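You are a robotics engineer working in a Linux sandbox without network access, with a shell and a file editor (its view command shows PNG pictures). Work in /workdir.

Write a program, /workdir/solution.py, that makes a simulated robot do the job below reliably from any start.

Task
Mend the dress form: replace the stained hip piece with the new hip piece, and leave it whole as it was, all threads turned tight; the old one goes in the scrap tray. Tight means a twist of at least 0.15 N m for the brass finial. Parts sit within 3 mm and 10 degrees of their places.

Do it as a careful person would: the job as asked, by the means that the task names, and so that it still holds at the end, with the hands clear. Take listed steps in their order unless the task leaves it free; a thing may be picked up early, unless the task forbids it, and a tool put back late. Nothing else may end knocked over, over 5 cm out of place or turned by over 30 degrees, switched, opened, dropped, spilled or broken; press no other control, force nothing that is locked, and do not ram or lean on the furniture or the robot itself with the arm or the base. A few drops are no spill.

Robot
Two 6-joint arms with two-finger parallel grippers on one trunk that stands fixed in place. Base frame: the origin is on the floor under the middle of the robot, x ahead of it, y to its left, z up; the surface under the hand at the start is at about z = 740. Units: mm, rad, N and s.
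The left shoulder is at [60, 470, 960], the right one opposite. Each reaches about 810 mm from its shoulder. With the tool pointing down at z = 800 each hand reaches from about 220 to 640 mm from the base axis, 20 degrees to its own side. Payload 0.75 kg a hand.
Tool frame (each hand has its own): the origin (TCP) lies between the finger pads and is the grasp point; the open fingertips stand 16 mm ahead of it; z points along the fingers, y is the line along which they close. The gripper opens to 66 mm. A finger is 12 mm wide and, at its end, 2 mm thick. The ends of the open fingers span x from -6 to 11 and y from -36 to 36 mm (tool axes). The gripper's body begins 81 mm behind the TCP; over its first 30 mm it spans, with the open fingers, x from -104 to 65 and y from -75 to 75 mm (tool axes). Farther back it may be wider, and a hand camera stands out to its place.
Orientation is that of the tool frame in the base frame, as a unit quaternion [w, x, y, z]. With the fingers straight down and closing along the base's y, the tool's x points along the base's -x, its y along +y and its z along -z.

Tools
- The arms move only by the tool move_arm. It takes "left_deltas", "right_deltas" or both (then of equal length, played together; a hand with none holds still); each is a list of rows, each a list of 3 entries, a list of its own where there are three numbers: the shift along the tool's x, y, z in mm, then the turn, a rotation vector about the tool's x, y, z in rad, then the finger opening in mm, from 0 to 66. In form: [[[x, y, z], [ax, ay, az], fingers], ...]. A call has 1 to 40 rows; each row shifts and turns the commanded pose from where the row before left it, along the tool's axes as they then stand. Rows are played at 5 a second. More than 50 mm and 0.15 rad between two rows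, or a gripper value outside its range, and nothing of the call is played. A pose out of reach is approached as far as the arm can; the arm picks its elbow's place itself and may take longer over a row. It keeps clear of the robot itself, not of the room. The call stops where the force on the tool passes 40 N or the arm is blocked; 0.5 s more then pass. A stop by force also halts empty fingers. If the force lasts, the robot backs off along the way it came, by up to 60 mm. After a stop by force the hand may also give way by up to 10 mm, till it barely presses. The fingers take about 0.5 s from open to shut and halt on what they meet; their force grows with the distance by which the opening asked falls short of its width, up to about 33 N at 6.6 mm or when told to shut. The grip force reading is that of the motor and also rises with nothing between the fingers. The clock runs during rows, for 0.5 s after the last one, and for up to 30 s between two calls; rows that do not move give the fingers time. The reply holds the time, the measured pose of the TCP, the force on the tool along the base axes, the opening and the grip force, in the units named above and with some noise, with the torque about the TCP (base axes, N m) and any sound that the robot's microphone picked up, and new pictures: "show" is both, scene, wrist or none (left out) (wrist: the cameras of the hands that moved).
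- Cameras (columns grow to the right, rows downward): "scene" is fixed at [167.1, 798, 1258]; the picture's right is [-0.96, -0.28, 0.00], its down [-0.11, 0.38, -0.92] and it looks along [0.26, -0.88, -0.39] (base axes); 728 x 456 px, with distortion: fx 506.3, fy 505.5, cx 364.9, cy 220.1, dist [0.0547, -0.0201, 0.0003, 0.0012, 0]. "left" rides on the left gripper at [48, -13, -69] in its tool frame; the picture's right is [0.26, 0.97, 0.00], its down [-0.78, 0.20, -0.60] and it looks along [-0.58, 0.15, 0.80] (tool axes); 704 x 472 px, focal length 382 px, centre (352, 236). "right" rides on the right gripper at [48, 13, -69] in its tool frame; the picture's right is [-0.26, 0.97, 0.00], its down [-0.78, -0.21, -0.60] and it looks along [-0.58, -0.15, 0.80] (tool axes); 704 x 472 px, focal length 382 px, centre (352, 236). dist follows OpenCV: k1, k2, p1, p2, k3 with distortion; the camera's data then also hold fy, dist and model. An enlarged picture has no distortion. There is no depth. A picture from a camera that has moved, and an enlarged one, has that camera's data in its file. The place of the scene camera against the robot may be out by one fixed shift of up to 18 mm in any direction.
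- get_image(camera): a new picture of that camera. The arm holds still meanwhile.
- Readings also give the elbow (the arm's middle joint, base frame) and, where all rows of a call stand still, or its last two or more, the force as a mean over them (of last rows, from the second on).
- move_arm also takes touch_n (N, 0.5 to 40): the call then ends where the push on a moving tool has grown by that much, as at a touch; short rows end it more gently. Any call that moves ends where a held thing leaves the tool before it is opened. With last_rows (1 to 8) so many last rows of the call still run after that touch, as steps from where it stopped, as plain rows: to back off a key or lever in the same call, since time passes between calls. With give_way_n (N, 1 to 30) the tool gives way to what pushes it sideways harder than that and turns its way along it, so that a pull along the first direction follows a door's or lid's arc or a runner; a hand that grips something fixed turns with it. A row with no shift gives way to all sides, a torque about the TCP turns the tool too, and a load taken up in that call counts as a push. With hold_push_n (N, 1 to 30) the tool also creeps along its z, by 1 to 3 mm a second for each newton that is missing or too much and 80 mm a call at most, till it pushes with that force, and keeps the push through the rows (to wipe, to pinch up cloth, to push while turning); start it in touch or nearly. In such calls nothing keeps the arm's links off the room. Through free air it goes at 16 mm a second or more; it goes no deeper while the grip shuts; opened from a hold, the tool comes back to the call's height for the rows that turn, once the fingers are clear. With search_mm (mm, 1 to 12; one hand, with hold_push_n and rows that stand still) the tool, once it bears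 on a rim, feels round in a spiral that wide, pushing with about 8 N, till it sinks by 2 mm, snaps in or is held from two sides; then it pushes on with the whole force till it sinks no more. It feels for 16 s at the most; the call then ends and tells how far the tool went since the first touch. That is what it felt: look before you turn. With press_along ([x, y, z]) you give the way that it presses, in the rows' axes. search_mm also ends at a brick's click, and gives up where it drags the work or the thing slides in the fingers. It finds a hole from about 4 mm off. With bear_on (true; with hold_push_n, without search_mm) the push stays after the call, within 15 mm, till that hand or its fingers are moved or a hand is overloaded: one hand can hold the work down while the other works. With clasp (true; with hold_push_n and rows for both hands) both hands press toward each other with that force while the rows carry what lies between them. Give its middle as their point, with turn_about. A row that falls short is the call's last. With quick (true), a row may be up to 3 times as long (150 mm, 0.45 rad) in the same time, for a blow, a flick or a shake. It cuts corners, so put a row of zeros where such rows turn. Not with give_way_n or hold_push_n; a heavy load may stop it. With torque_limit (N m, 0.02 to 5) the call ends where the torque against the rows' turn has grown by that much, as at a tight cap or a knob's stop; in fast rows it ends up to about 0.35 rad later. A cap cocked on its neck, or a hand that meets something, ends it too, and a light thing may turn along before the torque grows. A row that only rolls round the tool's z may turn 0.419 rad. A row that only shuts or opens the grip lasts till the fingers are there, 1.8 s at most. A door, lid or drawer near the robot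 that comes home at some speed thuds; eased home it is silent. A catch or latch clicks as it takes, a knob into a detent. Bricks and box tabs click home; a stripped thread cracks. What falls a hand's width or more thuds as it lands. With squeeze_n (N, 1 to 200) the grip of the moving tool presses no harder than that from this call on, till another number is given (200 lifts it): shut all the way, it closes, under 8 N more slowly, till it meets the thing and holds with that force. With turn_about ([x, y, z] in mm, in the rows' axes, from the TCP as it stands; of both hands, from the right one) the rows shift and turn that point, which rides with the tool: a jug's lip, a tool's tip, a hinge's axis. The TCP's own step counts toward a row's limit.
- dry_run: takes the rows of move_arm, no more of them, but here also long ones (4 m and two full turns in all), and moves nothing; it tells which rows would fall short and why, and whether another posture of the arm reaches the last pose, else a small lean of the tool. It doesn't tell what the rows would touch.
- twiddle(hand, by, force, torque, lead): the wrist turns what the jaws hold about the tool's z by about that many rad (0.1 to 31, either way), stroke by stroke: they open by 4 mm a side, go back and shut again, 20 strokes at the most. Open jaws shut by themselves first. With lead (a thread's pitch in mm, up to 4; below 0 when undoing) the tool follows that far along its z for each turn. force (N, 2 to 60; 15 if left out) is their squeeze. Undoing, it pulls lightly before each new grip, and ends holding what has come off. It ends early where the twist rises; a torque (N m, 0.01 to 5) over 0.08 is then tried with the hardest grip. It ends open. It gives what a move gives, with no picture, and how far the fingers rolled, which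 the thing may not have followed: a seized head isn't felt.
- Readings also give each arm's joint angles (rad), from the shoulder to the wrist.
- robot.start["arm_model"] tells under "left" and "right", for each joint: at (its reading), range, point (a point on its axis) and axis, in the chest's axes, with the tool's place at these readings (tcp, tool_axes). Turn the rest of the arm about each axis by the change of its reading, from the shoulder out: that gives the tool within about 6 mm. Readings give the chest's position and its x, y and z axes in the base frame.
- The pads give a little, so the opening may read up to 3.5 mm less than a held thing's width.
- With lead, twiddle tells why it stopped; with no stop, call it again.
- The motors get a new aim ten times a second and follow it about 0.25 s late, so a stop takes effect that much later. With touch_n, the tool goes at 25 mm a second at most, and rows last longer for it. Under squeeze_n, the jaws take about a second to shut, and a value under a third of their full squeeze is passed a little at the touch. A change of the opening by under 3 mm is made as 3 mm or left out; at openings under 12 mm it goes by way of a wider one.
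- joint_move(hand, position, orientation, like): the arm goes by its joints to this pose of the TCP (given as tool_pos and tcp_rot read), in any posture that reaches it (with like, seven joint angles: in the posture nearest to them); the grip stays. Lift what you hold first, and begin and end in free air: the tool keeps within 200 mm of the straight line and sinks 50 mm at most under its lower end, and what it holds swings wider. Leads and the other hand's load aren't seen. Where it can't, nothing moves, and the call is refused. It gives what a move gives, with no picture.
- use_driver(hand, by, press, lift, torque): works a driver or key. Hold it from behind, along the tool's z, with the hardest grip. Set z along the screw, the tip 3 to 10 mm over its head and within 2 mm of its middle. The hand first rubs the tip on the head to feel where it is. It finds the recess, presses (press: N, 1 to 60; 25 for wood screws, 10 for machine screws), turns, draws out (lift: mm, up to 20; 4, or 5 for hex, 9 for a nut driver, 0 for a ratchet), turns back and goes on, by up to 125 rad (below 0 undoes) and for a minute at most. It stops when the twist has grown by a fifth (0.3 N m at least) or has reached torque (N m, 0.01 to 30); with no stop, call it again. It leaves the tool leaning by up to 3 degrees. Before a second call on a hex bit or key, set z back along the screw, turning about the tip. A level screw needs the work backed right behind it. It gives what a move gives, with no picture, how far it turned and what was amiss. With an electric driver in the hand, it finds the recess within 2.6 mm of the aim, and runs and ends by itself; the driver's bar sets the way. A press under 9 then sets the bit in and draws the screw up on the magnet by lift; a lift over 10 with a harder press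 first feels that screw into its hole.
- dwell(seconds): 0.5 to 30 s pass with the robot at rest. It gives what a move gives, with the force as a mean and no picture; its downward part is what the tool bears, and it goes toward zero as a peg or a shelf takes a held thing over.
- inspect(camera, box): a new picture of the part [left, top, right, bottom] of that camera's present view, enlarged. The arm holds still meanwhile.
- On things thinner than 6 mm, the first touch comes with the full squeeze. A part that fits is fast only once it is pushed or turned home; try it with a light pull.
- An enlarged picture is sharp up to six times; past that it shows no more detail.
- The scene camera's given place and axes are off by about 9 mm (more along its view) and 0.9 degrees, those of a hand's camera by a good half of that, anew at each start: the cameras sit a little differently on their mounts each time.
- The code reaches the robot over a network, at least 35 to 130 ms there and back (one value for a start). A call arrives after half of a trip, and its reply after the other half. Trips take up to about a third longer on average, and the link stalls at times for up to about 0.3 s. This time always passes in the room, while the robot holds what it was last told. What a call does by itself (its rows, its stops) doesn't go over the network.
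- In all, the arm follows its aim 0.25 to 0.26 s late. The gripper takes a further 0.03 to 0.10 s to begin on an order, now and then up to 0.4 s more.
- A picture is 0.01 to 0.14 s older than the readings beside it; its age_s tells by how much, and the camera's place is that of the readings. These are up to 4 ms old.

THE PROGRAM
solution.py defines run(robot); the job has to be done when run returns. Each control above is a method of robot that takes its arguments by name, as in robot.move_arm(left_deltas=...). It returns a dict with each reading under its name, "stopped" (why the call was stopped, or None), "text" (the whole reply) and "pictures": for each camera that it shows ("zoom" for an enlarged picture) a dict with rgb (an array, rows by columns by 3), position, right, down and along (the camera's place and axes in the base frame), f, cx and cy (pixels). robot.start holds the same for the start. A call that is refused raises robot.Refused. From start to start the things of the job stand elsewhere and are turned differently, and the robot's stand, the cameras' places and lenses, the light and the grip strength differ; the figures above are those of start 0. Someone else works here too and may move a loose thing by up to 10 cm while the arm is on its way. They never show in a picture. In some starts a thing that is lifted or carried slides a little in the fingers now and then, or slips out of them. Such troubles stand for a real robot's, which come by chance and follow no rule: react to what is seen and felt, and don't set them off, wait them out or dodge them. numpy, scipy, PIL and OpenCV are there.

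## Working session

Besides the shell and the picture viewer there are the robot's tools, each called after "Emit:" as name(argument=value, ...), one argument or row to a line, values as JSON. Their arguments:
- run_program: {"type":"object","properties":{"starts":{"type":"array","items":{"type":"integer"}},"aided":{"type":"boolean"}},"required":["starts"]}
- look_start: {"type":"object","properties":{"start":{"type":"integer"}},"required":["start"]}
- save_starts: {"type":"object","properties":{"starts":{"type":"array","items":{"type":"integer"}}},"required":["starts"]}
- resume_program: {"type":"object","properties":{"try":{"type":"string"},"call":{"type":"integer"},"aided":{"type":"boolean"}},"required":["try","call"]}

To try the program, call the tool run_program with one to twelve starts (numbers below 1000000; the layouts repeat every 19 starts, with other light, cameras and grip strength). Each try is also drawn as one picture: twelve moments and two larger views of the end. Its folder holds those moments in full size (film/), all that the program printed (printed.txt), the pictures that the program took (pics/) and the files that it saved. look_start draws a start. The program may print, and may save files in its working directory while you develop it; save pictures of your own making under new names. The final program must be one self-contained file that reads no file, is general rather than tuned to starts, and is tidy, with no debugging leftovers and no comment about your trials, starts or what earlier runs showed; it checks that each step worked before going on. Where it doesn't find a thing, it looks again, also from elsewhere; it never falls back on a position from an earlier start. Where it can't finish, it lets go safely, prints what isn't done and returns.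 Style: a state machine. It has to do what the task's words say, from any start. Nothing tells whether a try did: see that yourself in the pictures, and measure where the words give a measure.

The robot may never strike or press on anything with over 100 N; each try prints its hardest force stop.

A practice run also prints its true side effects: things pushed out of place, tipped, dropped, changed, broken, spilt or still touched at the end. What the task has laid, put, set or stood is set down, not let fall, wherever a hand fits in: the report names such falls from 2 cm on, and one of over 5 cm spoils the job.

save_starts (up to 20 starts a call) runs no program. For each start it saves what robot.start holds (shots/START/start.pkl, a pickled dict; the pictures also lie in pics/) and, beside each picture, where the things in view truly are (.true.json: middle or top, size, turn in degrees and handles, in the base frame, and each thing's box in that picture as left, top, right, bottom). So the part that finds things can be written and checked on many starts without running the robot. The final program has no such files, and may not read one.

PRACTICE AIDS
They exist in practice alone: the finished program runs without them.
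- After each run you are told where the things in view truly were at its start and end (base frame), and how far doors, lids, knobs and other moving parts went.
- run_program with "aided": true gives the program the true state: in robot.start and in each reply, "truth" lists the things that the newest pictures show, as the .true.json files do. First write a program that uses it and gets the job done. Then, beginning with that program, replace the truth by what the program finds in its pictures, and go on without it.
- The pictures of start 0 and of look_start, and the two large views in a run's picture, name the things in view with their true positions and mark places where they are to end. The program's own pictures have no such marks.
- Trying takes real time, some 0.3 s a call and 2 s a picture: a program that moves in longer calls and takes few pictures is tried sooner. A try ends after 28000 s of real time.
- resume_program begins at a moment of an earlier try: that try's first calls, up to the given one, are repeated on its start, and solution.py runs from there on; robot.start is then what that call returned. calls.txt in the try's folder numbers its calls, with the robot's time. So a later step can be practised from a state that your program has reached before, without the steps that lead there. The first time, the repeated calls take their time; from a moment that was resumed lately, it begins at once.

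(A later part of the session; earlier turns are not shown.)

```bash
cd /workdir; cat src/g_scene.py
```

```text
# ------------------------------------------------------------------ the scene

# Postures of the left arm, high over the table; the right arm mirrors them.
HOME = np.array([0.0, -0.51, 1.87, 0.0, 1.5, 0.3])
SURVEY = np.array([[0.0, -0.51, 1.87, 0.22, 1.64, 1.34], [0.28, 0.47, 0.82, -0.83, 1.69, -2.09],
                   [0.09, -0.19, 1.53, -0.74, 1.94, -0.53], [-1.0, -0.14, 1.66, 0.07, 1.47, -1.24],
                   [-1.14, 0.08, 1.43, 0.8, 1.92, 0.79], [-1.04, -0.14, 1.6, 0.37, 0.95, 2.47],
                   [-0.39, 0.11, 1.41, 0.08, 1.35, 2.46], [-0.29, -0.64, 2.0, 0.35, 1.37, 1.5]])
WORK_AREA = np.array([(160.0, -650.0), (800.0, 650.0)])
HOVER, LIFT = 28.0, 50.0  # a part's height over the stud, and over the table, when it is carried off
LYING = (rot_exp([1.65, 0, 0]), rot_exp([-1.65, 0, 0]))  # a part on its back or its front
SEEN = 0.3  # least share of a thing's marks that must lie on edges
GATES = (80, 40, 16, 6, 2)  # px by which matched picture points may be off, as the calibration gets better
OWN_EYE = 0.25  # a hand is that much surer of its own camera's place than of the other's


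class Lost(Trouble):
    """A thing is not where it was thought to be."""

    def __init__(self, body):
        super().__init__(f"the {body.name} is not where it was")
        self.body = body


class Hopeless(Trouble):
    """Trying again is unlikely to help."""


class Part(Body):
    """A piece of the form, with heights of its foot over the stand's.

    It has to find its way on at entry, slides down to rest, and belongs at seat.
    """

    def __init__(self, name, shape, grips, entry, rest, seat=None):
        super().__init__(name, shape)
        self.grips, self.entry, self.rest, self.seat = grips, entry, rest, seat or rest

    def turns(self):
        """The turns after which it looks the same."""
        return np.arange(0, 6.28, max(self.shape.period, np.pi / 12))

    @property
    def spins(self):
        """Whether it is round and upright, so that its turn doesn't show."""
        return not self.shape.period and self.pose.tilt() < 30

    def doubt(self, shift, rise, tilt, yaw):
        return spread(shift, rise, tilt, 0.0 if self.spins else yaw)


class Grip:
    """A tool pose in a part's axes, with the width between the pads and how little it is liked."""

    PAD, SQUEEZE = np.array([1.5, 0.0, 10.0]), 28.0

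    def __init__(self, height, azimuth, dip, width, penalty=0.0):
        R = aim(azimuth, dip)
        self.pose = Pose(height * UP - R @ self.PAD, R)
        self.dip, self.width, self.penalty = dip, width, penalty
        self.stands_up = azimuth in FLANKS and 25 < dip < 56
        self.opening = min(width + 20.0, OPEN)
        self.backoff = 45.0 if width < 35 else 75.0

    def as_held(self, carry):
        grip = copy.copy(self)
        grip.pose = carry.inv()
        return grip


def grips(*kinds):
    """Each kind gives the pads' height on the part, their width there, azimuths, dips and a penalty."""
    return [Grip(height, azimuth, dip, width, penalty + 10 * k)
            for height, width, azimuths, dips, penalty in kinds for azimuth in azimuths for k, dip in enumerate(dips)]


ENDS, FLANKS, ALL_ROUND = (0, 180), (90, 270), range(0, 360, 15)
ASLANT, FALLEN = (68, 112, 248, 292), (33, 50, 15, -5, -25, -45)  # azimuths and dips for parts that lie
HIP_GRIPS = grips((30, 53, ENDS, (33, 28, 39), 0), (48, 46, ENDS, (20, 47, 14, 53), 60), (38, 50, ENDS, (60, 75, 90), 40),
                  (56, 60, FLANKS, FALLEN, 1000), (56, 58, ASLANT, FALLEN, 1200))
BUST_GRIPS = grips((13, 43, ENDS, (38, 44), 0), (13, 44, ENDS, (51, 58), 100),
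                   (13, 61, FLANKS, FALLEN, 1000), (13, 60, ASLANT, FALLEN, 1200))
RING_GRIPS = grips((8, 30.5, ALL_ROUND, (90,), 0), (9.3, 30.5, ALL_ROUND, (72,), 10), (10, 30.5, ALL_ROUND, (62,), 30))
FINIAL_GRIPS = grips((16.5, 24, ALL_ROUND, (90, 72, 62), 0), (16.5, 24, FLANKS, FALLEN, 400), (16.5, 24, ASLANT, FALLEN, 500))


def mirrored(arm, q):
    return q * np.where([1, 0, 0, 1, 0, 1], arm.chain.side, 1.0)


def awkwardness(q):
    """A cost for postures near a joint's limit, a straight elbow or a straight wrist."""
    room = np.minimum(q - JOINT_LOW, JOINT_HIGH - q)
    return 300 * (np.maximum(0.3 - room, 0).sum() + max(0.7 - q[2], 0) / 2 + 2 * max(0.45 - abs(q[4]), 0))


class Scene:
    """What is known of the things on the table, and the moves and looks that keep it known."""

    def __init__(self, rig):
        self.rig, self.floor, self.table_top = rig, TABLE_Z, None
        hip = hip_shape()
        self.stand, self.leaflet = Body("stand", stand_shape()), Body("leaflet", leaflet_shape())
        self.tray, self.board = Body("scrap tray", tray_shape()), Body("spare part board", board_shape())
        self.old = Part("stained hip piece", hip, HIP_GRIPS, STUD_TOP, 48.0)
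        self.new = Part("new hip piece", hip, HIP_GRIPS, STUD_TOP, 48.0)
        self.bust = Part("bust piece", bust_shape(), BUST_GRIPS, STUD_TOP, 110.0)
        self.ring = Part("neck ring", ring_shape(), RING_GRIPS, POST_TOP, 198.0)
        self.finial = Part("finial", finial_shape(), FINIAL_GRIPS, STUD_TOP, 214.0, 208.0)
        self.stack = {part: part.seat for part in (self.old, self.bust, self.ring, self.finial)}
        self.bodies = [self.leaflet, self.stand, self.tray, self.board, self.new, *self.stack]

    # ---- what is where

    def carrier(self, body):
        """The stand and the parts that are seated on it count as one."""
        return self.stand if body in self.stack else body

    def whole(self, body):
        """The body as pictures show it."""
        if self.carrier(body) is not self.stand:
            return body
        layers = [(self.stand.shape, 0.0)] + [(part.shape, round(2 * z) / 2) for part, z in self.stack.items()]
        return Body(self.stand.name, stacked(*layers), self.stand.pose)

    def others(self, *bodies):
        apart = [self.carrier(body) for body in bodies]
        return [self.whole(b) for b in self.bodies if b.pose and b not in apart and b not in self.stack]

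    def put(self, body, pose):
        if self.carrier(body) is self.stand:
            self.stand.pose = pose
            for part, z in self.stack.items():
                part.pose = pose and pose.raised(z)
            return
        body.pose = pose
        for arm in self.rig.arms:
            if arm.held is body:
                arm.hold(body)

    def on_post(self, pose):
        x, y, z = self.stand.pose.inv()(pose.p)
        return np.hypot(x, y) < 12 and z > 40

    def rise(self, pose):
        """How far a part has to be lifted from there before it can be carried."""
        return max(self.stand.pose.p[2] + STUD_TOP + HOVER - pose.p[2], 0.0) if self.on_post(pose) else LIFT

    def height(self, part):
        return part.pose.p[2] - self.stand.pose.p[2]

    def seated(self, part):
        """Whether a part is all the way down on the post, and the right way round."""
        turned = part.shape.period and abs(wrap(part.pose.yaw() - self.stand.pose.yaw(), part.shape.period)) > 0.5
        return self.on_post(part.pose) and -4 < self.height(part) - part.seat < part.rest - part.seat + 3 and not turned

    def mount(self, part):
        """Counts a part to the form if it is seated."""
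        if self.seated(part):
            self.stack[part] = np.clip(self.height(part), part.seat, part.rest)
            self.put(self.stand, self.stand.pose)

    def in_tray(self, part):
        corners = self.tray.pose.inv()(part.corners)
        return np.abs(corners[:, :2]).max() < 86 and corners[:, 2].min() < 9

    # ---- getting about

    def space(self, arm, without=(), other_home=False):
        other = self.rig.other(arm)
        balls = [arm_points(other.chain, mirrored(other, HOME) if other_home else other.q, other.opening)]
        balls += [padded(b.pose(b.shape.skin), 0.0) for b in self.bodies if b.pose and b not in (*without, arm.held)]
        unseen = max((b.shape.height + 12 for b in self.bodies if b.pose is None), default=0.0)
        return Space(arm.chain, self.floor + unseen, np.concatenate(balls))

    def route(self, arm, q):
        return self.space(arm).route(arm.q, q, max(arm.opening, arm.jaws), arm.load)

    def go(self, arm, q, show=False):
        for _ in range(3):
            way = self.route(arm, q)
            if way is None:
                raise Trouble(f"the {arm.hand} arm finds no free way")
            legs = zip([arm.q, *way], way)
            with contextlib.suppress(OutOfReach):
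                arm.follow([q for a, b in legs for q in eased(a, b, arm.chain, 0.6 if arm.held else 1.0)], show=show)
            if travel(arm.q, q) < 20:
                return
        raise Trouble(f"the {arm.hand} arm doesn't get where it should")

    def go_home(self, arm):
        """If the way is barred, the other arm goes first."""
        for mover in (arm, self.rig.other(arm), arm):
            home = mirrored(mover, HOME)
            if travel(mover.q, home) > 20 and self.route(mover, home):
                self.go(mover, home)
            if travel(arm.q, mirrored(arm, HOME)) <= 20:
                return
        raise Trouble(f"the {arm.hand} arm can't get out of the way")

    def nearer(self, point):
        """The nearer of the free arms."""
        return min(self.rig.arms, key=lambda arm: (bool(arm.held), np.linalg.norm(point - arm.chain.shoulder)))

    # ---- looking

    def survey(self):
        """Pictures of the whole table from both hands."""
        views = []
        for arm in self.rig.arms:
            self.go_home(self.rig.other(arm))
            for q in SURVEY:
                self.go(arm, mirrored(arm, q), show=True)
                views.append(arm.look())
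        return views

    def vantage(self, arm, target, size, distance, elevation, unlike=(), apart=60.0):
        """Takes the camera to a free view of a ball round the target, some degrees apart from earlier eyes."""
        options, sights = [], [unit(target - eye) for eye in unlike]
        for dip, roll in itertools.product((elevation, min(elevation + 20, 70)), (0, 75, -75)):
            looking = arm.chain.looking(dip, roll)
            tries = [(aim(azimuth, dip)[:, 2], Pose(R=rot_z(np.radians(azimuth))) @ looking, farther)
                     for azimuth in range(0, 360, 15) for farther in (0, 60, 140)]
            poses = [pose.shifted(target - (distance + farther) * way) for way, pose, farther in tries]
            for k, q in arm.chain.postures(poses):
                way, _, farther = tries[k]
                alike = sum(max(apart - np.degrees(np.arccos(min(abs(way @ sight), 1))), 0) for sight in sights)
                cost = 3 * farther + 6 * (dip - elevation) + 25 * alike + awkwardness(q) + 0.25 * travel(arm.q, q)
                options.append((cost, target - (distance + farther) * way, q))
        space = self.space(arm)
        for _, eye, q in sorted(options, key=lambda option: option[0]):
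            if (space.clearance(q, OPEN) > 22 and not space.blocks(eye, target + size * unit(eye - target))
                    and space.route(arm.q, q, OPEN)):
                arm.jaws = OPEN
                return self.go(arm, q, show=True)
        raise Trouble(f"the {arm.hand} arm finds no place to look from")

    def look_round(self, arm, target, size, distance, elevation, count, apart=60.0, enlarged=True):
        views = []
        for _ in range(count):
            self.vantage(arm, target, size, distance, elevation, [v.camera.p for v in views], apart)
            views.append(arm.close_up(cube(target, size)) if enlarged else arm.look())
        return views

    def fit(self, spreads, views, reach, view_spread=1.0):
        """Moves the bodies to where the views show them. The first must be seen; the others may be hidden."""
        wholes = {body: self.whole(body) for body in spreads}
        fit = Fit({wholes[body]: spreads[body] for body in spreads}, views, self.others(*spreads), reach, view_spread)
        for k, (body, whole) in enumerate(wholes.items()):
            if fit.score(whole) < SEEN and (k == 0 or fit.in_sight(whole)):
                raise Lost(body)
        for body, whole in wholes.items():
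            self.put(body, fit.pose(whole))

    def attitudes(self, body):
        """The ways in which a thing may rest, the likelier ones first."""
        shape = self.whole(body).shape
        step = np.clip(20 / shape.radius, 0.13, 0.35)

        def turned(period, *lies):
            return [shape.resting(rot_z(yaw) @ R, self.floor + z) for R, z in lies
                    for yaw in np.arange(0, max(period, step), step)]

        if body is self.stand or not isinstance(body, Part):
            return [turned(shape.period, (np.eye(3), 0))]
        def leaning(*angles):
            return [(rot_exp(angle * level(azimuth)), 0) for angle in angles for azimuth in range(0, 360, 60)]

        upright = turned(shape.period, (np.eye(3), 0), (np.eye(3), 12), *leaning(0.26))
        lying = turned(shape.period or 2 * np.pi, *[(R, z) for R in LYING for z in (0, 10)])
        return [upright] if body is self.ring else [upright, lying, turned(shape.period, *leaning(0.65, 1.1), (rot_y(np.pi), 0))]

    def find(self, body, views, around=None, within=170.0):
        """Searches the views for a thing, round a place or all over the table; tells whether it is there."""
        area = WORK_AREA if around is None else (around[:2] - within, around[:2] + within)
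        shape, others = self.whole(body).shape, self.others(body)
        tall = [other for other in others if other not in (self.tray, self.board)]
        loose = isinstance(body, Part)
        found = []
        for attitudes in self.attitudes(body):
            for pose in scan(shape, attitudes, area, views, tall):
                guess = Body(body.name, shape, pose)
                doubt = spread(6, 5, 7, 12) if loose else spread(10, 2, 0, 10)
                fit = Fit({guess: doubt}, views, others, np.clip(shape.radius / 8, 6, 25))
                found.append((fit.score(guess), fit.pose(guess)))
            score, pose = max(found, key=lambda hit: hit[0], default=(0.0, None))
            if score > SEEN + 0.25:
                break
        if score >= SEEN:
            self.put(body, pose)
        return score >= SEEN

    def locate(self, body):
        """Takes a close look at a thing from two sides."""
        whole = self.whole(body)
        arm = self.nearer(whole.middle)
        self.go_home(self.rig.other(arm))
        loose, radius = isinstance(whole, Part), whole.shape.radius
        views = self.look_round(arm, whole.middle, 10 + 1.1 * radius, 280, 45, 2)
        self.fit({body: spread(5, 4, 6, 8) if loose else spread(5, 2, 0, 6)}, views, 8)

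    def search(self, body):
        """Looks for a thing round its last place, then all over the table, then in each quarter of it."""
        before = body.pose
        places = [np.r_[before.p[:2], self.floor]] if before else []
        places += [None] + [np.array([x, y, self.floor]) for y in (130, -130, 390, -390) for x in (300, 500)]
        try:
            for place in places:
                self.put(body, None)
                if self.find(body, self.views_of(place), place):
                    if body is self.stand and before and np.cos(body.pose.yaw() - before.yaw()) < 0:
                        self.put(body, body.pose.spun(np.pi))
                    with contextlib.suppress(Lost):
                        return self.locate(body)
            raise Hopeless(f"the {body.name} is nowhere to be seen")
        finally:
            self.put(body, body.pose or before)

    def views_of(self, place):
        """Pictures of the table round a place or, with none given, of all of it."""
        if place is None:
            return self.survey()
        arm = self.nearer(place)
        self.go_home(self.rig.other(arm))
        return self.look_round(arm, place, 130, 330, 55, 4, 30, enlarged=False)

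    def explore(self):
        """Calibrates the arms and finds all things."""
        calibration, views = Calibration(arm.chain for arm in self.rig.arms), []

        def calibrate(more, gates):
            views.extend(more)
            for view in more:
                calibration.add(view)
            return calibration.solve(gates)

        views_at_start = [arm.look() for arm in self.rig.arms]
        if calibrate(views_at_start + self.survey(), GATES) < 150 and calibrate(self.survey(), GATES) < 150:
            raise Trouble("the pictures show too little to calibrate the arms")
        for body in (self.leaflet, self.stand, self.tray, self.board, self.new):
            near = self.board.pose.p if body is self.new else None
            if not self.find(body, views, near, 135):
                self.search(body)
        close = []
        for arm in self.rig.arms:
            self.go_home(self.rig.other(arm))
            close += self.look_round(arm, self.whole(self.stand).middle, 70, 260, 12, 4, 22, enlarged=False)
        calibrate(close, GATES[-3:])
        self.face_front(close)
        self.floor = self.stand.pose.p[2]
        for body in (self.leaflet, self.tray, self.board):
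            body.pose = body.pose.raised(self.floor - body.pose.p[2])
            self.fit({body: spread(5, 0.1, 0, 2)}, views, 8)
        self.fit({self.new: spread(5, 3, 2, 2)}, views, 8)
        self.find_table(views)

    def find_table(self, views):
        """The lowest and highest x and y of the top: what all fits of its edges agree on, and all that bears things."""
        shape, others, tops = table_shape(), self.others(), []
        for pose in scan(shape, [Pose(self.floor * UP)], ((450, -250), (780, 250)), views, others):
            guess = Body("table", shape, pose)
            fit = Fit({guess: spread(10, 0.1, 0, 1)}, views, others, 20)
            if fit.score(guess) > 0.7 * SEEN:
                tops.append(guess.at(fit.pose(guess)).corners[:, :2])
        sure = [body.corners[:, :2] for body in (self.stand, self.tray, self.board)]
        if tops:
            sure.append([np.max([top.min(0) for top in tops], axis=0), np.min([top.max(0) for top in tops], axis=0)])
        self.table_top = np.concatenate(sure).min(0), np.concatenate(sure).max(0)

    def face_front(self, views):
        """Fits the form both ways round and keeps the better."""
        form, found = self.whole(self.stand), []
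        for turn in (0.0, np.pi):
            guess = form.at(form.pose.spun(turn))
            fit = Fit({guess: spread(5, 3, 0, 6)}, views, self.others(self.stand), 8)
            found.append((fit.score(guess), fit.pose(guess)))
        score, pose = max(found, key=lambda hit: hit[0])
        if score < SEEN:
            raise Lost(self.stand)
        self.put(self.stand, pose)
```

```bash
cd /workdir; cat src/h_reach.py
```

```text
# -------------------------------------------------- choosing arms and grips

REGRIP = 250.0  # what it costs to set a part down and take it anew


class Access:
    """How a hand gets at a part in some place: joint angles at the part, backed off from it and with it lifted."""

    def __init__(self, arm, grip, place, q, cost):
        self.arm, self.grip, self.place, self.q, self.cost = arm, grip, place, q, cost
        self.backed = self.lifted = None

    def __lt__(self, other):
        return self.cost < other.cost

    def examine(self, space, rise):
        """Tells whether the ways in and up are free, and adds to the cost where they are narrow or awkward."""
        chain, grip, tool = self.arm.chain, self.grip, self.place @ self.grip.pose
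        back = trace(chain, between(tool, tool.backed(grip.backoff), 25), self.q, 0.06)
        up = trace(chain, between(tool, tool.raised(rise), 35), self.q, 0.06)
        if back is None or up is None or min(chain.wrist_bend(q) for q in (self.q, *back, *up)) < 0.15:
            return False
        gap = np.inf
        for q, opening in [(q, grip.opening) for q in (self.q, *back[::-1])] + [(q, grip.width) for q in up]:
            gap = min(gap, space.clearance(q, opening))
            if gap < 0.5:
                return False
        self.backed, self.lifted = back[-1], up[-1]
        self.cost += 2 * max(10 - gap, 0) ** 2 + max(map(awkwardness, back + up))
        return True


class Stopovers:
    """Places on the table at which a part is taken anew in one of some holds, each with what the way on costs."""

    def __init__(self, reach, holds, places):
        self.reach, self.holds, self.least = reach, holds, {}
        self.penalties = {place: REGRIP + penalty / 3 for place, penalty in places}
        for (arm, grip), cost in holds.items():
            for k, q in arm.chain.postures([place @ grip.pose for place, _ in places]):
                place = places[k][0]
                way_on = self.penalties[place] + grip.penalty + awkwardness(q) + cost
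                self.least[place] = min(self.least.get(place, np.inf), way_on)

    @functools.lru_cache(maxsize=None)
    def surcharge(self, place):
        """What the way on costs beyond the least, once the things round it are reckoned with."""
        up = self.reach.best(self.holds, [(place, self.penalties[place])])
        return up.cost + self.holds[up.arm, up.grip] - self.least[place] if up else np.inf

    def better(self, hold, cost, way):
        """The cheapest way by a stopover with its cost, if it beats the given one."""
        for down in itertools.islice(self.reach.accesses([hold], list(self.least.items()), cost), 200):
            if down.cost >= cost:
                break
            if down.cost + self.surcharge(down.place) < cost:
                cost, way = down.cost + self.surcharge(down.place), down
        return cost, way


class Reach:
    """Finds arms and grips that take a part to where it is wanted, if need be by way of the table.

    With a whim, the costs are shaken up by that much, so that what has failed isn't chosen again and again.
    """

    def __init__(self, scene, part, whim=0.0):
        self.scene, self.part, self.whim = scene, part, whim
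        self.spaces = {arm: scene.space(arm, [part], other_home=True) for arm in scene.rig.arms}
        self.holds = list(itertools.product(scene.rig.arms, part.grips))

    def goals(self):
        """The places, each with a penalty, to which the part has to go next."""
        scene, part = self.scene, self.part
        if part is scene.old:
            return self.tray_places()
        if scene.on_post(scene.old.pose):
            return self.free_places
        return [(scene.stand.pose.raised(part.rest).spun(turn), 0.0) for turn in part.turns()]

    def tray_places(self):
        shape, places = self.part.shape, []
        for R, x, y, turn in itertools.product([np.eye(3), *LYING], *[range(-48, 49, 12)] * 2, range(0, 360, 15)):
            inside = shape.resting(rot_z(np.radians(turn)) @ R, 4.0).shifted([x, y, 0.0])
            room = 82 - np.abs(inside(shape.corners)[:, :2]).max()
            if room > 7:
                places.append((self.scene.tray.pose @ inside, 10 * max(15 - room, 0) + 6 * REGRIP * (inside.tilt() > 1)))
        return places

    def spots(self, radius):
        """Points on the table with room round them, off the lanes on which a hand comes at the hip pieces."""
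        scene = self.scene
        spots = np.array([(x, y, scene.floor) for x in range(250, 560, 38) for y in range(-456, 457, 38)])
        taken = np.concatenate([b.pose(b.shape.skin) for b in scene.bodies if b is not self.part])
        inland = np.minimum(spots[:, :2] - scene.table_top[0], scene.table_top[1] - spots[:, :2]).min(1)
        room = np.minimum(KDTree(taken[:, :2]).query(spots[:, :2])[0], inland - 10) - radius
        penalty = 3 * np.maximum(100 - room, 0) + 0.3 * np.linalg.norm(spots - scene.stand.pose.p, axis=1)
        for body in {scene.stand, scene.new} - {self.part}:
            ends = body.pose([(-280, 0, 0), (280, 0, 0)])
            penalty += 3 * np.maximum(130 - from_segment(spots[:, :2], *ends[:, :2]), 0)
        return list(zip(spots[room > 35], penalty[room > 35]))

    def free_places(self):
        return [(Pose(spot, rot_z(turn)), cost) for spot, cost in self.spots(np.abs(self.part.shape.corners[:, :2]).max())
                for turn in np.radians(range(0, 360, 24))]

    def lying_places(self):
        shape = self.part.shape
        lies = [shape.resting(rot_z(turn) @ R, 0.0) for R in LYING for turn in np.radians(range(0, 360, 30))]
        return [(lie.shifted(spot), cost) for spot, cost in self.spots(shape.radius)[::2] for lie in lies]

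    def accesses(self, holds, places, limit=np.inf):
        """The workable ways to have the part at one of the places in one of the holds, the cheapest first."""
        queue = []
        for arm, grip in holds:
            for k, q in arm.chain.postures([place @ grip.pose for place, _ in places]):
                place, penalty = places[k]
                cost = grip.penalty + penalty + awkwardness(q) + 0.03 * travel(arm.q, q) + self.whim * random.random()
                queue.append(Access(arm, grip, place, q, cost))
        heapq.heapify(queue)
        while queue and queue[0].cost < limit:
            access = heapq.heappop(queue)
            if access.backed is not None:
                yield access
            elif access.examine(self.spaces[access.arm], self.scene.rise(access.place)):
                heapq.heappush(queue, access)

    def best(self, holds, places, limit=np.inf):
        return next(self.accesses(holds, places, limit), None)

    def standing(self):
        """Stopovers for a few of the holds in which the part gets to a goal."""
        found = {}
        for access in itertools.islice(self.accesses(self.holds, self.goals[::len(self.goals) // 150 + 1]), 60):
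            found.setdefault((access.arm, access.grip), access.cost)
        return Stopovers(self, dict(itertools.islice(found.items(), 10)), self.free_places)

    def lying(self):
        """Stopovers at which a part that has fallen over can be stood up."""
        return Stopovers(self, {hold: 6 * REGRIP for hold in self.holds if hold[1].stands_up}, self.lying_places)

    def onward(self, hold, limit=np.inf):
        """The cost and the way to a goal, or to a place from which another hold gets the part on."""
        way = self.best([hold], self.goals, limit)
        cost = way.cost if way else limit
        if cost > 3 * REGRIP and self.goals is not self.free_places:
            cost, way = self.standing.better(hold, cost, way)
        if cost > 16 * REGRIP and hold[1].dip < 25:
            cost, way = self.lying.better(hold, cost, way)
        return cost, way

    def way_to_take(self):
        least, best, tried = np.inf, None, set()
        for access in self.accesses(self.holds, [(self.part.pose, 0.0)]):
            if access.cost >= least:
                break
            kind = access.arm, access.grip.dip if self.part.spins else access.grip
            if kind not in tried:
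                tried.add(kind)
                cost, way = self.onward((access.arm, access.grip), least - access.cost)
                if way:
                    least, best = access.cost + cost, access
        if best is None:
            raise Trouble(f"no hand can take the {self.part.name} where it has to go")
        return best

    def way_to_put(self, arm, grip):
        return self.onward((arm, grip.as_held(arm.carry)))[1] or self.way_to_park(arm, grip)

    def way_to_park(self, arm, grip):
        hold = arm, grip.as_held(arm.carry)
        access = self.best([hold], self.free_places) or self.best([hold], self.lying_places)
        if access is None:
            raise Trouble(f"there is no place to put the {self.part.name}")
        return access
```

```bash
cd /workdir; cat src/i_hands.py
```

```text
# ---------------------------------------------------------- handling parts

class Hands:
    """Takes parts, sets them down and threads them on the post."""

    def __init__(self, scene):
        self.scene, self.rig = scene, scene.rig
        self.grip = None

    def glance(self, arm, part, shift, turn):
        """Corrects a part's pose, or that of the form it sits on, by the arm's own camera."""
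        doubt = part.doubt(shift, shift / 2, turn / 2, turn)
        if part in self.scene.stack:
            doubt = spread(shift, shift / 4, 0, turn * bool(part.shape.period))
        view = arm.close_up(cube(part.middle, part.shape.radius + 8 + shift))
        self.scene.fit({part: doubt}, [view], 2 * shift, OWN_EYE)

    def lookout(self, access):
        """Where the hand would come down lower than a loose part is tall, joint angles for a look from farther off."""
        chain, space = access.arm.chain, self.scene.space(access.arm)
        backed = chain.true_pose(access.backed)
        if not self.scene.on_post(access.place):
            for distance in (70, 45):
                path = trace(chain, between(backed, backed.backed(distance), 25), access.backed, 0.06)
                if path and space.clearance(path[-1], access.grip.opening) > 10:
                    return path[-1:]
        return []

    def take(self, part, access):
        scene, arm, grip = self.scene, access.arm, access.grip
        scene.go_home(self.rig.other(arm))
        arm.jaws = grip.opening
        for q in self.lookout(access) + [access.backed]:
            scene.go(arm, q)
            self.glance(arm, part, 4.0, 4.0)
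        arm.settle((part.pose @ grip.pose).backed(grip.backoff), within=2.0, tries=2)
        arm.glide(part.pose @ grip.pose, step=8)
        self.glance(arm, part, 2.0, 2.0)
        arm.settle(part.pose @ grip.pose, within=1.2, focus=Grip.PAD, tries=4)
        arm.set_jaws(0, squeeze_n=Grip.SQUEEZE)
        if abs(arm.opening - grip.width) > 3 + 0.1 * grip.width:
            raise Lost(part)
        self.hold(arm, part, grip)
        self.lift(arm)
        self.check_hold(arm)

    def hold(self, arm, part, grip):
        self.scene.stack.pop(part, None)
        self.grip = grip
        arm.hold(part)

    def lift(self, arm):
        """Straight up, off the post or off the table."""
        goal = arm.tool.raised(self.scene.rise(arm.held.pose))
        arm.glide(goal, step=5, free=False)
        if arm.tool.p[2] < goal.p[2] - 12:
            raise Trouble(f"the {arm.held.name} doesn't come up")

    def still_holds(self, arm):
        return arm.jaws == 0 and arm.opening > 0.6 * self.grip.width

    def check_hold(self, arm):
        """Finds how the part lies in the fingers now, for it may have slid or swung."""
        part, scene = arm.held, self.scene
        if not self.still_holds(arm):
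            raise Lost(part)
        view = arm.close_up(cube(part.middle, part.shape.radius + 14))
        pads, across, found = arm.tool(Grip.PAD), arm.tool.R[:, 1], []
        sinking = unit(across * across[2] - UP)
        for slide, swing in itertools.product((0, 5, -5, 11), np.radians((0, 8, -8, 17, -17, 28, -28))):
            slip = Pose(pads + slide * sinking, rot_exp(swing * across)) @ Pose(-pads)
            guess = copy.copy(part)
            guess.pose = slip @ part.pose
            fit = Fit({guess: guess.doubt(3, 3, 4, 5)}, [view], scene.others(part), 6, OWN_EYE)
            found.append((fit.score(guess) - (0.08 if found else 0.0), fit.pose(guess)))
            if found[-1][0] > SEEN + 0.2:
                break
        score, pose = max(found, key=lambda hit: hit[0])
        if score < SEEN:
            raise Lost(part)
        scene.put(part, pose)

    def sink(self, arm, goal, step=2):
        """Down to a pose, pushing lightly if the tool lags; tells whether it got there."""
        for lead in (0, 3, 6):
            arm.glide(goal.raised(-lead), step=step, free=False)
            gap = arm.tool.p[2] - goal.p[2]
            if gap < 1.5 or gap + lead > 8:
                break
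        return gap < 1.5

    def lower(self, arm, goal):
        """Down till the part bears on what is under it."""
        self.sink(arm, goal.raised(-1.5))
        arm.relax()

    def release(self, arm):
        arm.held = None
        arm.set_jaws(self.grip.opening)
        self.draw_back(arm, self.grip.backoff)

    def draw_back(self, arm, distance):
        """Back along the fingers, as much of the distance as the arm can."""
        paths = (trace(arm.chain, between(arm.tool, arm.tool.backed(share * distance), 8), arm.q, 0.0)
                 for share in (1.0, 0.75, 0.5, 0.3, 0.15))
        with contextlib.suppress(OutOfReach):
            arm.follow(next(filter(None, paths), [arm.q]), free=False)

    def set_down(self, access):
        scene, arm, part = self.scene, access.arm, access.arm.held
        scene.go_home(self.rig.other(arm))
        scene.go(arm, access.lifted)
        if scene.in_tray(part.at(access.place)):
            self.check_tray(self.rig.other(arm))
        self.check_hold(arm)
        goal = access.place @ arm.carry.inv()
        arm.glide(goal.raised(7), step=6)
        arm.settle(goal.raised(7), within=2.5, tries=2)
        self.lower(arm, goal)
        self.release(arm)
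        part.pose = access.place
        self.glance(arm, part, 4.0, 5.0)

    def abandon(self, arm):
        """Sets down by touch alone what the hand holds."""
        if arm.held:
            access = Reach(self.scene, arm.held).way_to_park(arm, self.grip)
            self.scene.go_home(self.rig.other(arm))
            self.scene.go(arm, access.lifted)
            goal = access.place @ arm.carry.inv()
            for above in range(40, -20, -4):
                if not self.sink(arm, goal.raised(above)):
                    break
            arm.relax()
            self.release(arm)

    def check_tray(self, watcher):
        tray, before = self.scene.tray, self.scene.tray.corners
        views = self.scene.look_round(watcher, tray.middle, 150, 380, 35, 1)
        self.scene.fit({tray: spread(3, 0.1, 0, 1.5)}, views, 8)
        if np.abs(tray.corners - before).max() > 6:
            raise Trouble("the scrap tray has moved")

    def thread(self, access):
        """Puts the part on the post while the other hand's camera watches."""
        scene, arm, part = self.scene, access.arm, access.arm.held
        watcher, turn = self.rig.other(arm), (scene.stand.pose.inv() @ access.place).yaw()

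        def at(height):
            return scene.stand.pose.raised(height).spun(turn) @ arm.carry.inv()

        def watch():
            points = np.r_[part.corners, [part.pose.p - 35 * UP]]
            view = watcher.close_up(cube(points[:, None], 8))
            scene.fit({part: part.doubt(1.0, 1.0, 1.5, 1.5), scene.stand: spread(0.5, 0.5, 0, 0.3)}, [view], 4)

        def line_up(above):
            for _ in range(3):
                arm.settle(at(above), within=0.6, focus=arm.carry.p, weights=np.array([1, 1, 0.3, 25, 25, 10]), tries=4)
                watch()
                if np.linalg.norm((part.pose.p - scene.stand.pose.p)[:2]) < 0.9:
                    break

        scene.go_home(watcher)
        scene.go(arm, access.lifted)
        self.check_hold(arm)
        size = part.shape.height / 2 + 40
        views = scene.look_round(watcher, scene.stand.pose([0, 0, POST_TOP - 25 + size]), size, 190, 8, 2)
        scene.fit({part: part.doubt(3, 3, 3, 3), scene.stand: spread(4, 2, 0, 3)}, views, 8)
        arm.glide(at(STUD_TOP + 6), step=5)
        if part.entry < STUD_TOP:
            arm.glide(at(part.entry + 5), step=4, free=False)
        line_up(part.entry + 5)
        steps = [part.entry - 6] + [z for z in (POST_TOP - 8, 160, 120, 80) if part.rest + 5 < z < part.entry]
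        misses = 0
        while steps:
            if self.sink(arm, at(steps[0]), step=2 if steps[0] > 190 else 4):
                steps.pop(0)
                continue
            misses += 1
            if misses > 5:
                raise Trouble(f"the {part.name} doesn't go on the post")
            arm.glide(at(scene.height(part) + 6), step=2, free=False)
            watch()
            line_up(scene.height(part))
        if scene.height(part) > part.rest + 8:
            arm.glide(at(part.rest + 4), step=4, free=False)
        self.lower(arm, at(part.rest))
        if scene.height(part) > part.rest + 2.5:
            self.view_seat(part, watcher)
        if scene.height(part) > part.rest + 2.5:
            raise Trouble(f"the {part.name} sticks on the post")
        self.release(arm)
        self.view_seat(part, watcher)

    def view_seat(self, part, arm):
        """Finds from the side how a part sits on what is under it."""
        scene = self.scene
        try:
            views = scene.look_round(arm, part.middle - 10 * UP, part.shape.radius + 20, 190, 12, 1)
            scene.stack.pop(part, None)
            scene.fit({part: part.doubt(1.5, 3, 2, 4), scene.stand: spread(2, 1, 0, 2)}, views, 6)
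        finally:
            if self.rig.other(arm).held is not part:
                scene.mount(part)

    def find_on_post(self, part):
        """Tells whether a part is down on the post."""
        scene = self.scene
        arm = scene.nearer(scene.stand.pose.p)
        turn = np.pi * (np.cos(part.pose.yaw() - scene.stand.pose.yaw()) < 0)
        scene.go_home(self.rig.other(arm))
        for height in dict.fromkeys((scene.stack.get(part, part.rest), part.rest, part.seat)):
            part.pose = scene.stand.pose.raised(height).spun(turn)
            with contextlib.suppress(Lost):
                self.view_seat(part, arm)
                return True
            scene.stack.pop(part, None)
        return False

    def seek(self, body):
        """Finds a lost thing again. A part that was over the post may have slid down it."""
        scene = self.scene
        if scene.carrier(body) is scene.stand:
            scene.search(scene.stand)
            body = max(scene.stack, key=scene.stack.get, default=None)
        if body and not (isinstance(body, Part) and scene.on_post(body.pose) and self.find_on_post(body)):
            scene.search(body)

    def get_clear(self, arm):
        """After trouble: lifts what is still held, unless it is seated; else opens and draws back."""
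        scene, part = self.scene, arm.held
        if part and self.still_holds(arm) and not scene.seated(part):
            if scene.space(arm).clearance(arm.q, arm.opening, arm.load) < 12:
                self.lift(arm)
            return
        arm.held = None
        if part:
            scene.mount(part)
        if arm.jaws == 0:
            arm.relax()
            arm.set_jaws(min(arm.opening + 22, OPEN) if arm.opening > 12 else 45)
        if scene.space(arm).clearance(arm.q, arm.opening) < 20:
            self.draw_back(arm, 60)


# -------------------------------------------------------- turning the finial

TIGHT, TIGHTENED_TO = 0.15, 0.22
PITCH, HARDEST = 1.0, 200


class Wrench:
    """One hand steadies the stand while the other turns the finial, stroke by stroke."""

    SPREAD_JAWS, PRESS = 30.0, 22.0
    CLEAR_JAWS, WIDTH, PADS_AT, BEAR_DOWN = 38.0, 24.0, 16.5, 5.0

    def __init__(self, hands):
        self.hands, self.scene, self.finial = hands, hands.scene, hands.scene.finial
        self.arm = self.scene.nearer(self.scene.stand.pose.p)
        self.helper = self.scene.rig.other(self.arm)
        self.height = self.scene.stack[self.finial]
        self.azimuth = self.low = self.high = self.natural = heading(self.scene.stand.pose.p - self.arm.chain.shoulder)
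        self.grip = self.anchor = self.stance = self.pressed_at = None
        self.views = []

    def __enter__(self):
        scene, arm = self.scene, self.arm
        scene.go_home(arm)
        self.steady()
        backed = self.choose_sweep()
        arm.jaws = self.CLEAR_JAWS
        scene.go(arm, backed)
        self.look()
        self.measure(4.0)
        arm.settle(self.pose(self.azimuth).backed(30), within=2.0, tries=2)
        arm.glide(self.pose(self.azimuth), step=6)
        return self

    def __exit__(self, trouble, *_):
        if trouble is None:
            if not self.arm.held:
                self.swing(self.natural)
                self.hands.draw_back(self.arm, 30)
            self.ease_off(70)

    def on_base(self, azimuth, dip):
        """The tool pose with both fingertips on the stand's base."""
        R = aim(azimuth, dip)
        return Pose(self.scene.stand.pose.p - 43 * level(azimuth) + 17 * UP - R @ [9, 0, 15.5], R)

    def steady(self):
        """Picks the side from which the helping hand comes, and puts it on the base."""
        scene, helper = self.scene, self.helper
        space, options = scene.space(helper), []
        natural = heading(scene.stand.pose.p - helper.chain.shoulder)
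        for off, dip in itertools.product(range(-70, 71, 10), (31, 35)):
            above = self.on_base(natural + off, dip).raised(10)
            for _, q in helper.chain.postures([above]):
                back = trace(helper.chain, between(above, above.backed(70), 25), q, 0.06)
                gap = min(space.clearance(step, self.SPREAD_JAWS) for step in [q] + back) if back else 0
                if gap > 3:
                    cost = awkwardness(q) + awkwardness(back[-1]) + abs(off) + 15 * max(12 - gap, 0)
                    options.append((cost, (natural + off, dip), back[-1]))
        if not options:
            raise Trouble("no hand can steady the stand")
        _, self.stance, backed = min(options, key=lambda option: option[0])
        helper.jaws = self.SPREAD_JAWS
        scene.go(helper, backed, show=True)
        scene.fit({scene.stand: spread(4, 1, 0, 2)}, [helper.look()], 8)
        self.press()

    def press(self):
        helper, touching = self.helper, self.on_base(*self.stance)
        helper.glide(touching.raised(10), step=8)
        helper.settle(touching.raised(10), within=2.0, tries=2)
        helper.glide(touching, step=3, free=False)
        helper.follow(helper.line(touching, 2), free=False, push=-self.PRESS * UP)
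        self.pressed_at = self.scene.stand.pose.p

    def ease_off(self, distance):
        self.helper.relax()
        self.helper.glide(self.helper.tool.raised(4), step=2, free=False)
        self.hands.draw_back(self.helper, distance)

    def axes(self, azimuth, height):
        return Pose(self.scene.stand.pose([0, 0, height]), rot_z(np.radians(azimuth)))

    def pose(self, azimuth):
        return self.axes(azimuth, self.height) @ self.anchor

    def choose_sweep(self):
        """Picks the grip and the azimuths between which the hand swings; returns joint angles to start from."""
        chain, space = self.arm.chain, self.scene.space(self.arm, [self.finial])

        def posture(pose):
            found = [q for _, q in chain.postures([pose]) if q[4] > 0.3 and q[2] > 0.5 and abs(q[5]) < 1.9]
            return found[0] if found and space.clearance(found[0], self.CLEAR_JAWS) > 3 else None

        def works(grip, azimuth, *heights):
            return all(posture(self.axes(azimuth, z) @ grip.pose) is not None for z in heights)

        def limit(grip, step):
            azimuth = self.azimuth
            while works(grip, azimuth + step, self.finial.seat, STUD_TOP + 7):
                azimuth += step
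            return azimuth

        grips = [Grip(self.PADS_AT, 0, dip, self.WIDTH) for dip in (90, 80, 72, 62)]
        sweeps = [(grip, limit(grip, -10), limit(grip, 10)) for grip in grips
                  if works(grip, self.azimuth, STUD_TOP + HOVER)]
        if not sweeps:
            raise Trouble("the finial is out of reach")
        self.grip, self.low, self.high = max(sweeps, key=lambda s: min(s[2] - s[1], 170) + 2 * s[0].dip)
        self.anchor = self.grip.pose
        return posture(self.pose(self.azimuth).backed(30))

    def look(self):
        self.views = self.views[-1:] + [self.arm.close_up(cube(self.finial.pose.p, 32))]

    def measure(self, shift=2.5):
        """Finds the form, and then its axis by the finial alone, for the ring and the bust have play."""
        scene, finial = self.scene, self.finial
        rise = 1.0 if len(self.views) > 1 else 0.3
        scene.fit({scene.stand: spread(shift, rise, 0, 1.5)}, self.views, 2 * shift, OWN_EYE)
        alone = Fit({finial: spread(1, rise, 0.5, 0)}, self.views, (), 2.0, OWN_EYE)
        if alone.score(finial) > SEEN:
            scene.put(scene.stand, scene.stand.pose.shifted((alone.pose(finial).p - finial.pose.p) * [1, 1, 0]))

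    def swing(self, azimuth, **options):
        """Round the finial, or with it: then the hand follows the thread and bears down a little."""
        turning = self.arm.jaws == 0 and not self.arm.held
        if turning:
            self.height += (azimuth - self.azimuth) / 360 * PITCH
            self.height = self.scene.stack[self.finial] = np.clip(self.height, self.finial.seat, self.finial.rest)
            self.scene.put(self.scene.stand, self.scene.stand.pose)
        count = int(abs(azimuth - self.azimuth) / 7) + 1
        poses = [self.pose(a) for a in np.linspace(self.azimuth, azimuth, count + 1)[1:]]
        path = trace(self.arm.chain, poses, self.arm.q)
        if path is None:
            raise Trouble("the hand can't swing round the finial")
        self.azimuth = azimuth
        self.arm.follow(path, free=not turning, push=-self.BEAR_DOWN * turning * UP, **options)

    def grasp(self, azimuth):
        self.swing(azimuth)
        self.look()
        self.measure()
        if np.linalg.norm((self.scene.stand.pose.p - self.pressed_at)[:2]) > 6:
            self.ease_off(16)
            self.press()
            self.look()
            self.measure()
        self.arm.settle(self.pose(azimuth), within=1.0, focus=Grip.PAD, weights=np.array([1, 1, 0.5, 22, 22, 10]), tries=3)
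        self.arm.set_jaws(0, squeeze_n=HARDEST)
        if abs(self.arm.opening - self.WIDTH) > 4:
            raise Trouble("the fingers miss the finial")
        self.anchor = self.axes(azimuth, self.height).inv() @ self.arm.tool

    def let_go(self):
        self.arm.relax()
        self.arm.set_jaws(self.CLEAR_JAWS)
        self.anchor = self.grip.pose
        self.look()

    def comes_up(self):
        """A light pull tells whether the thread has let go; if so the hand now holds the finial."""
        before = self.arm.tool
        self.arm.glide(before.raised(8), step=3, free=False)
        if self.arm.tool.p[2] < before.p[2] + 3.5:
            self.arm.glide(before, step=3, free=False)
            return False
        self.finial.pose = self.arm.tool @ before.inv() @ self.finial.pose
        self.hands.hold(self.arm, self.finial, self.grip)
        return True

    def unscrew(self):
        """Turns the finial till it is free, and lifts it off."""
        turns_left = (self.finial.rest - self.height) / PITCH + 0.35
        while turns_left > -6:
            self.grasp(self.low)
            if turns_left < (self.natural - self.low) / 360:
                self.swing(self.natural)
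                if self.comes_up():
                    self.hands.lift(self.arm)
                    return
            self.swing(self.high)
            self.let_go()
            turns_left -= (self.high - self.low) / 360
        raise Trouble("the finial doesn't come loose")

    def tighten(self):
        """Turns till the twist is there or the pads keep slipping; returns the twist beyond the wrist's own friction."""
        readings, twist, firm = [], 0.0, 0
        for _ in range(int(14 * 360 / (self.high - self.low))):
            self.grasp(self.high)
            recent = [0.0] * 4
            while self.azimuth > self.low + 1 and twist < TIGHTENED_TO and firm < 30:
                self.swing(max(self.azimuth - (5 if max(recent[-3:]) > 0.09 else 25), self.low), relax=False)
                readings.append(-self.arm.twist / np.sin(np.radians(self.grip.dip)))
                recent.append(readings[-1] - np.clip(np.median(readings), 0.0, 0.07))
                twist = max(twist, np.percentile(recent[-9:], 75))
                firm += min(recent[-2:]) > 0.11
            self.let_go()
            if twist >= TIGHTENED_TO or firm >= 30:
                break
        return twist
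```

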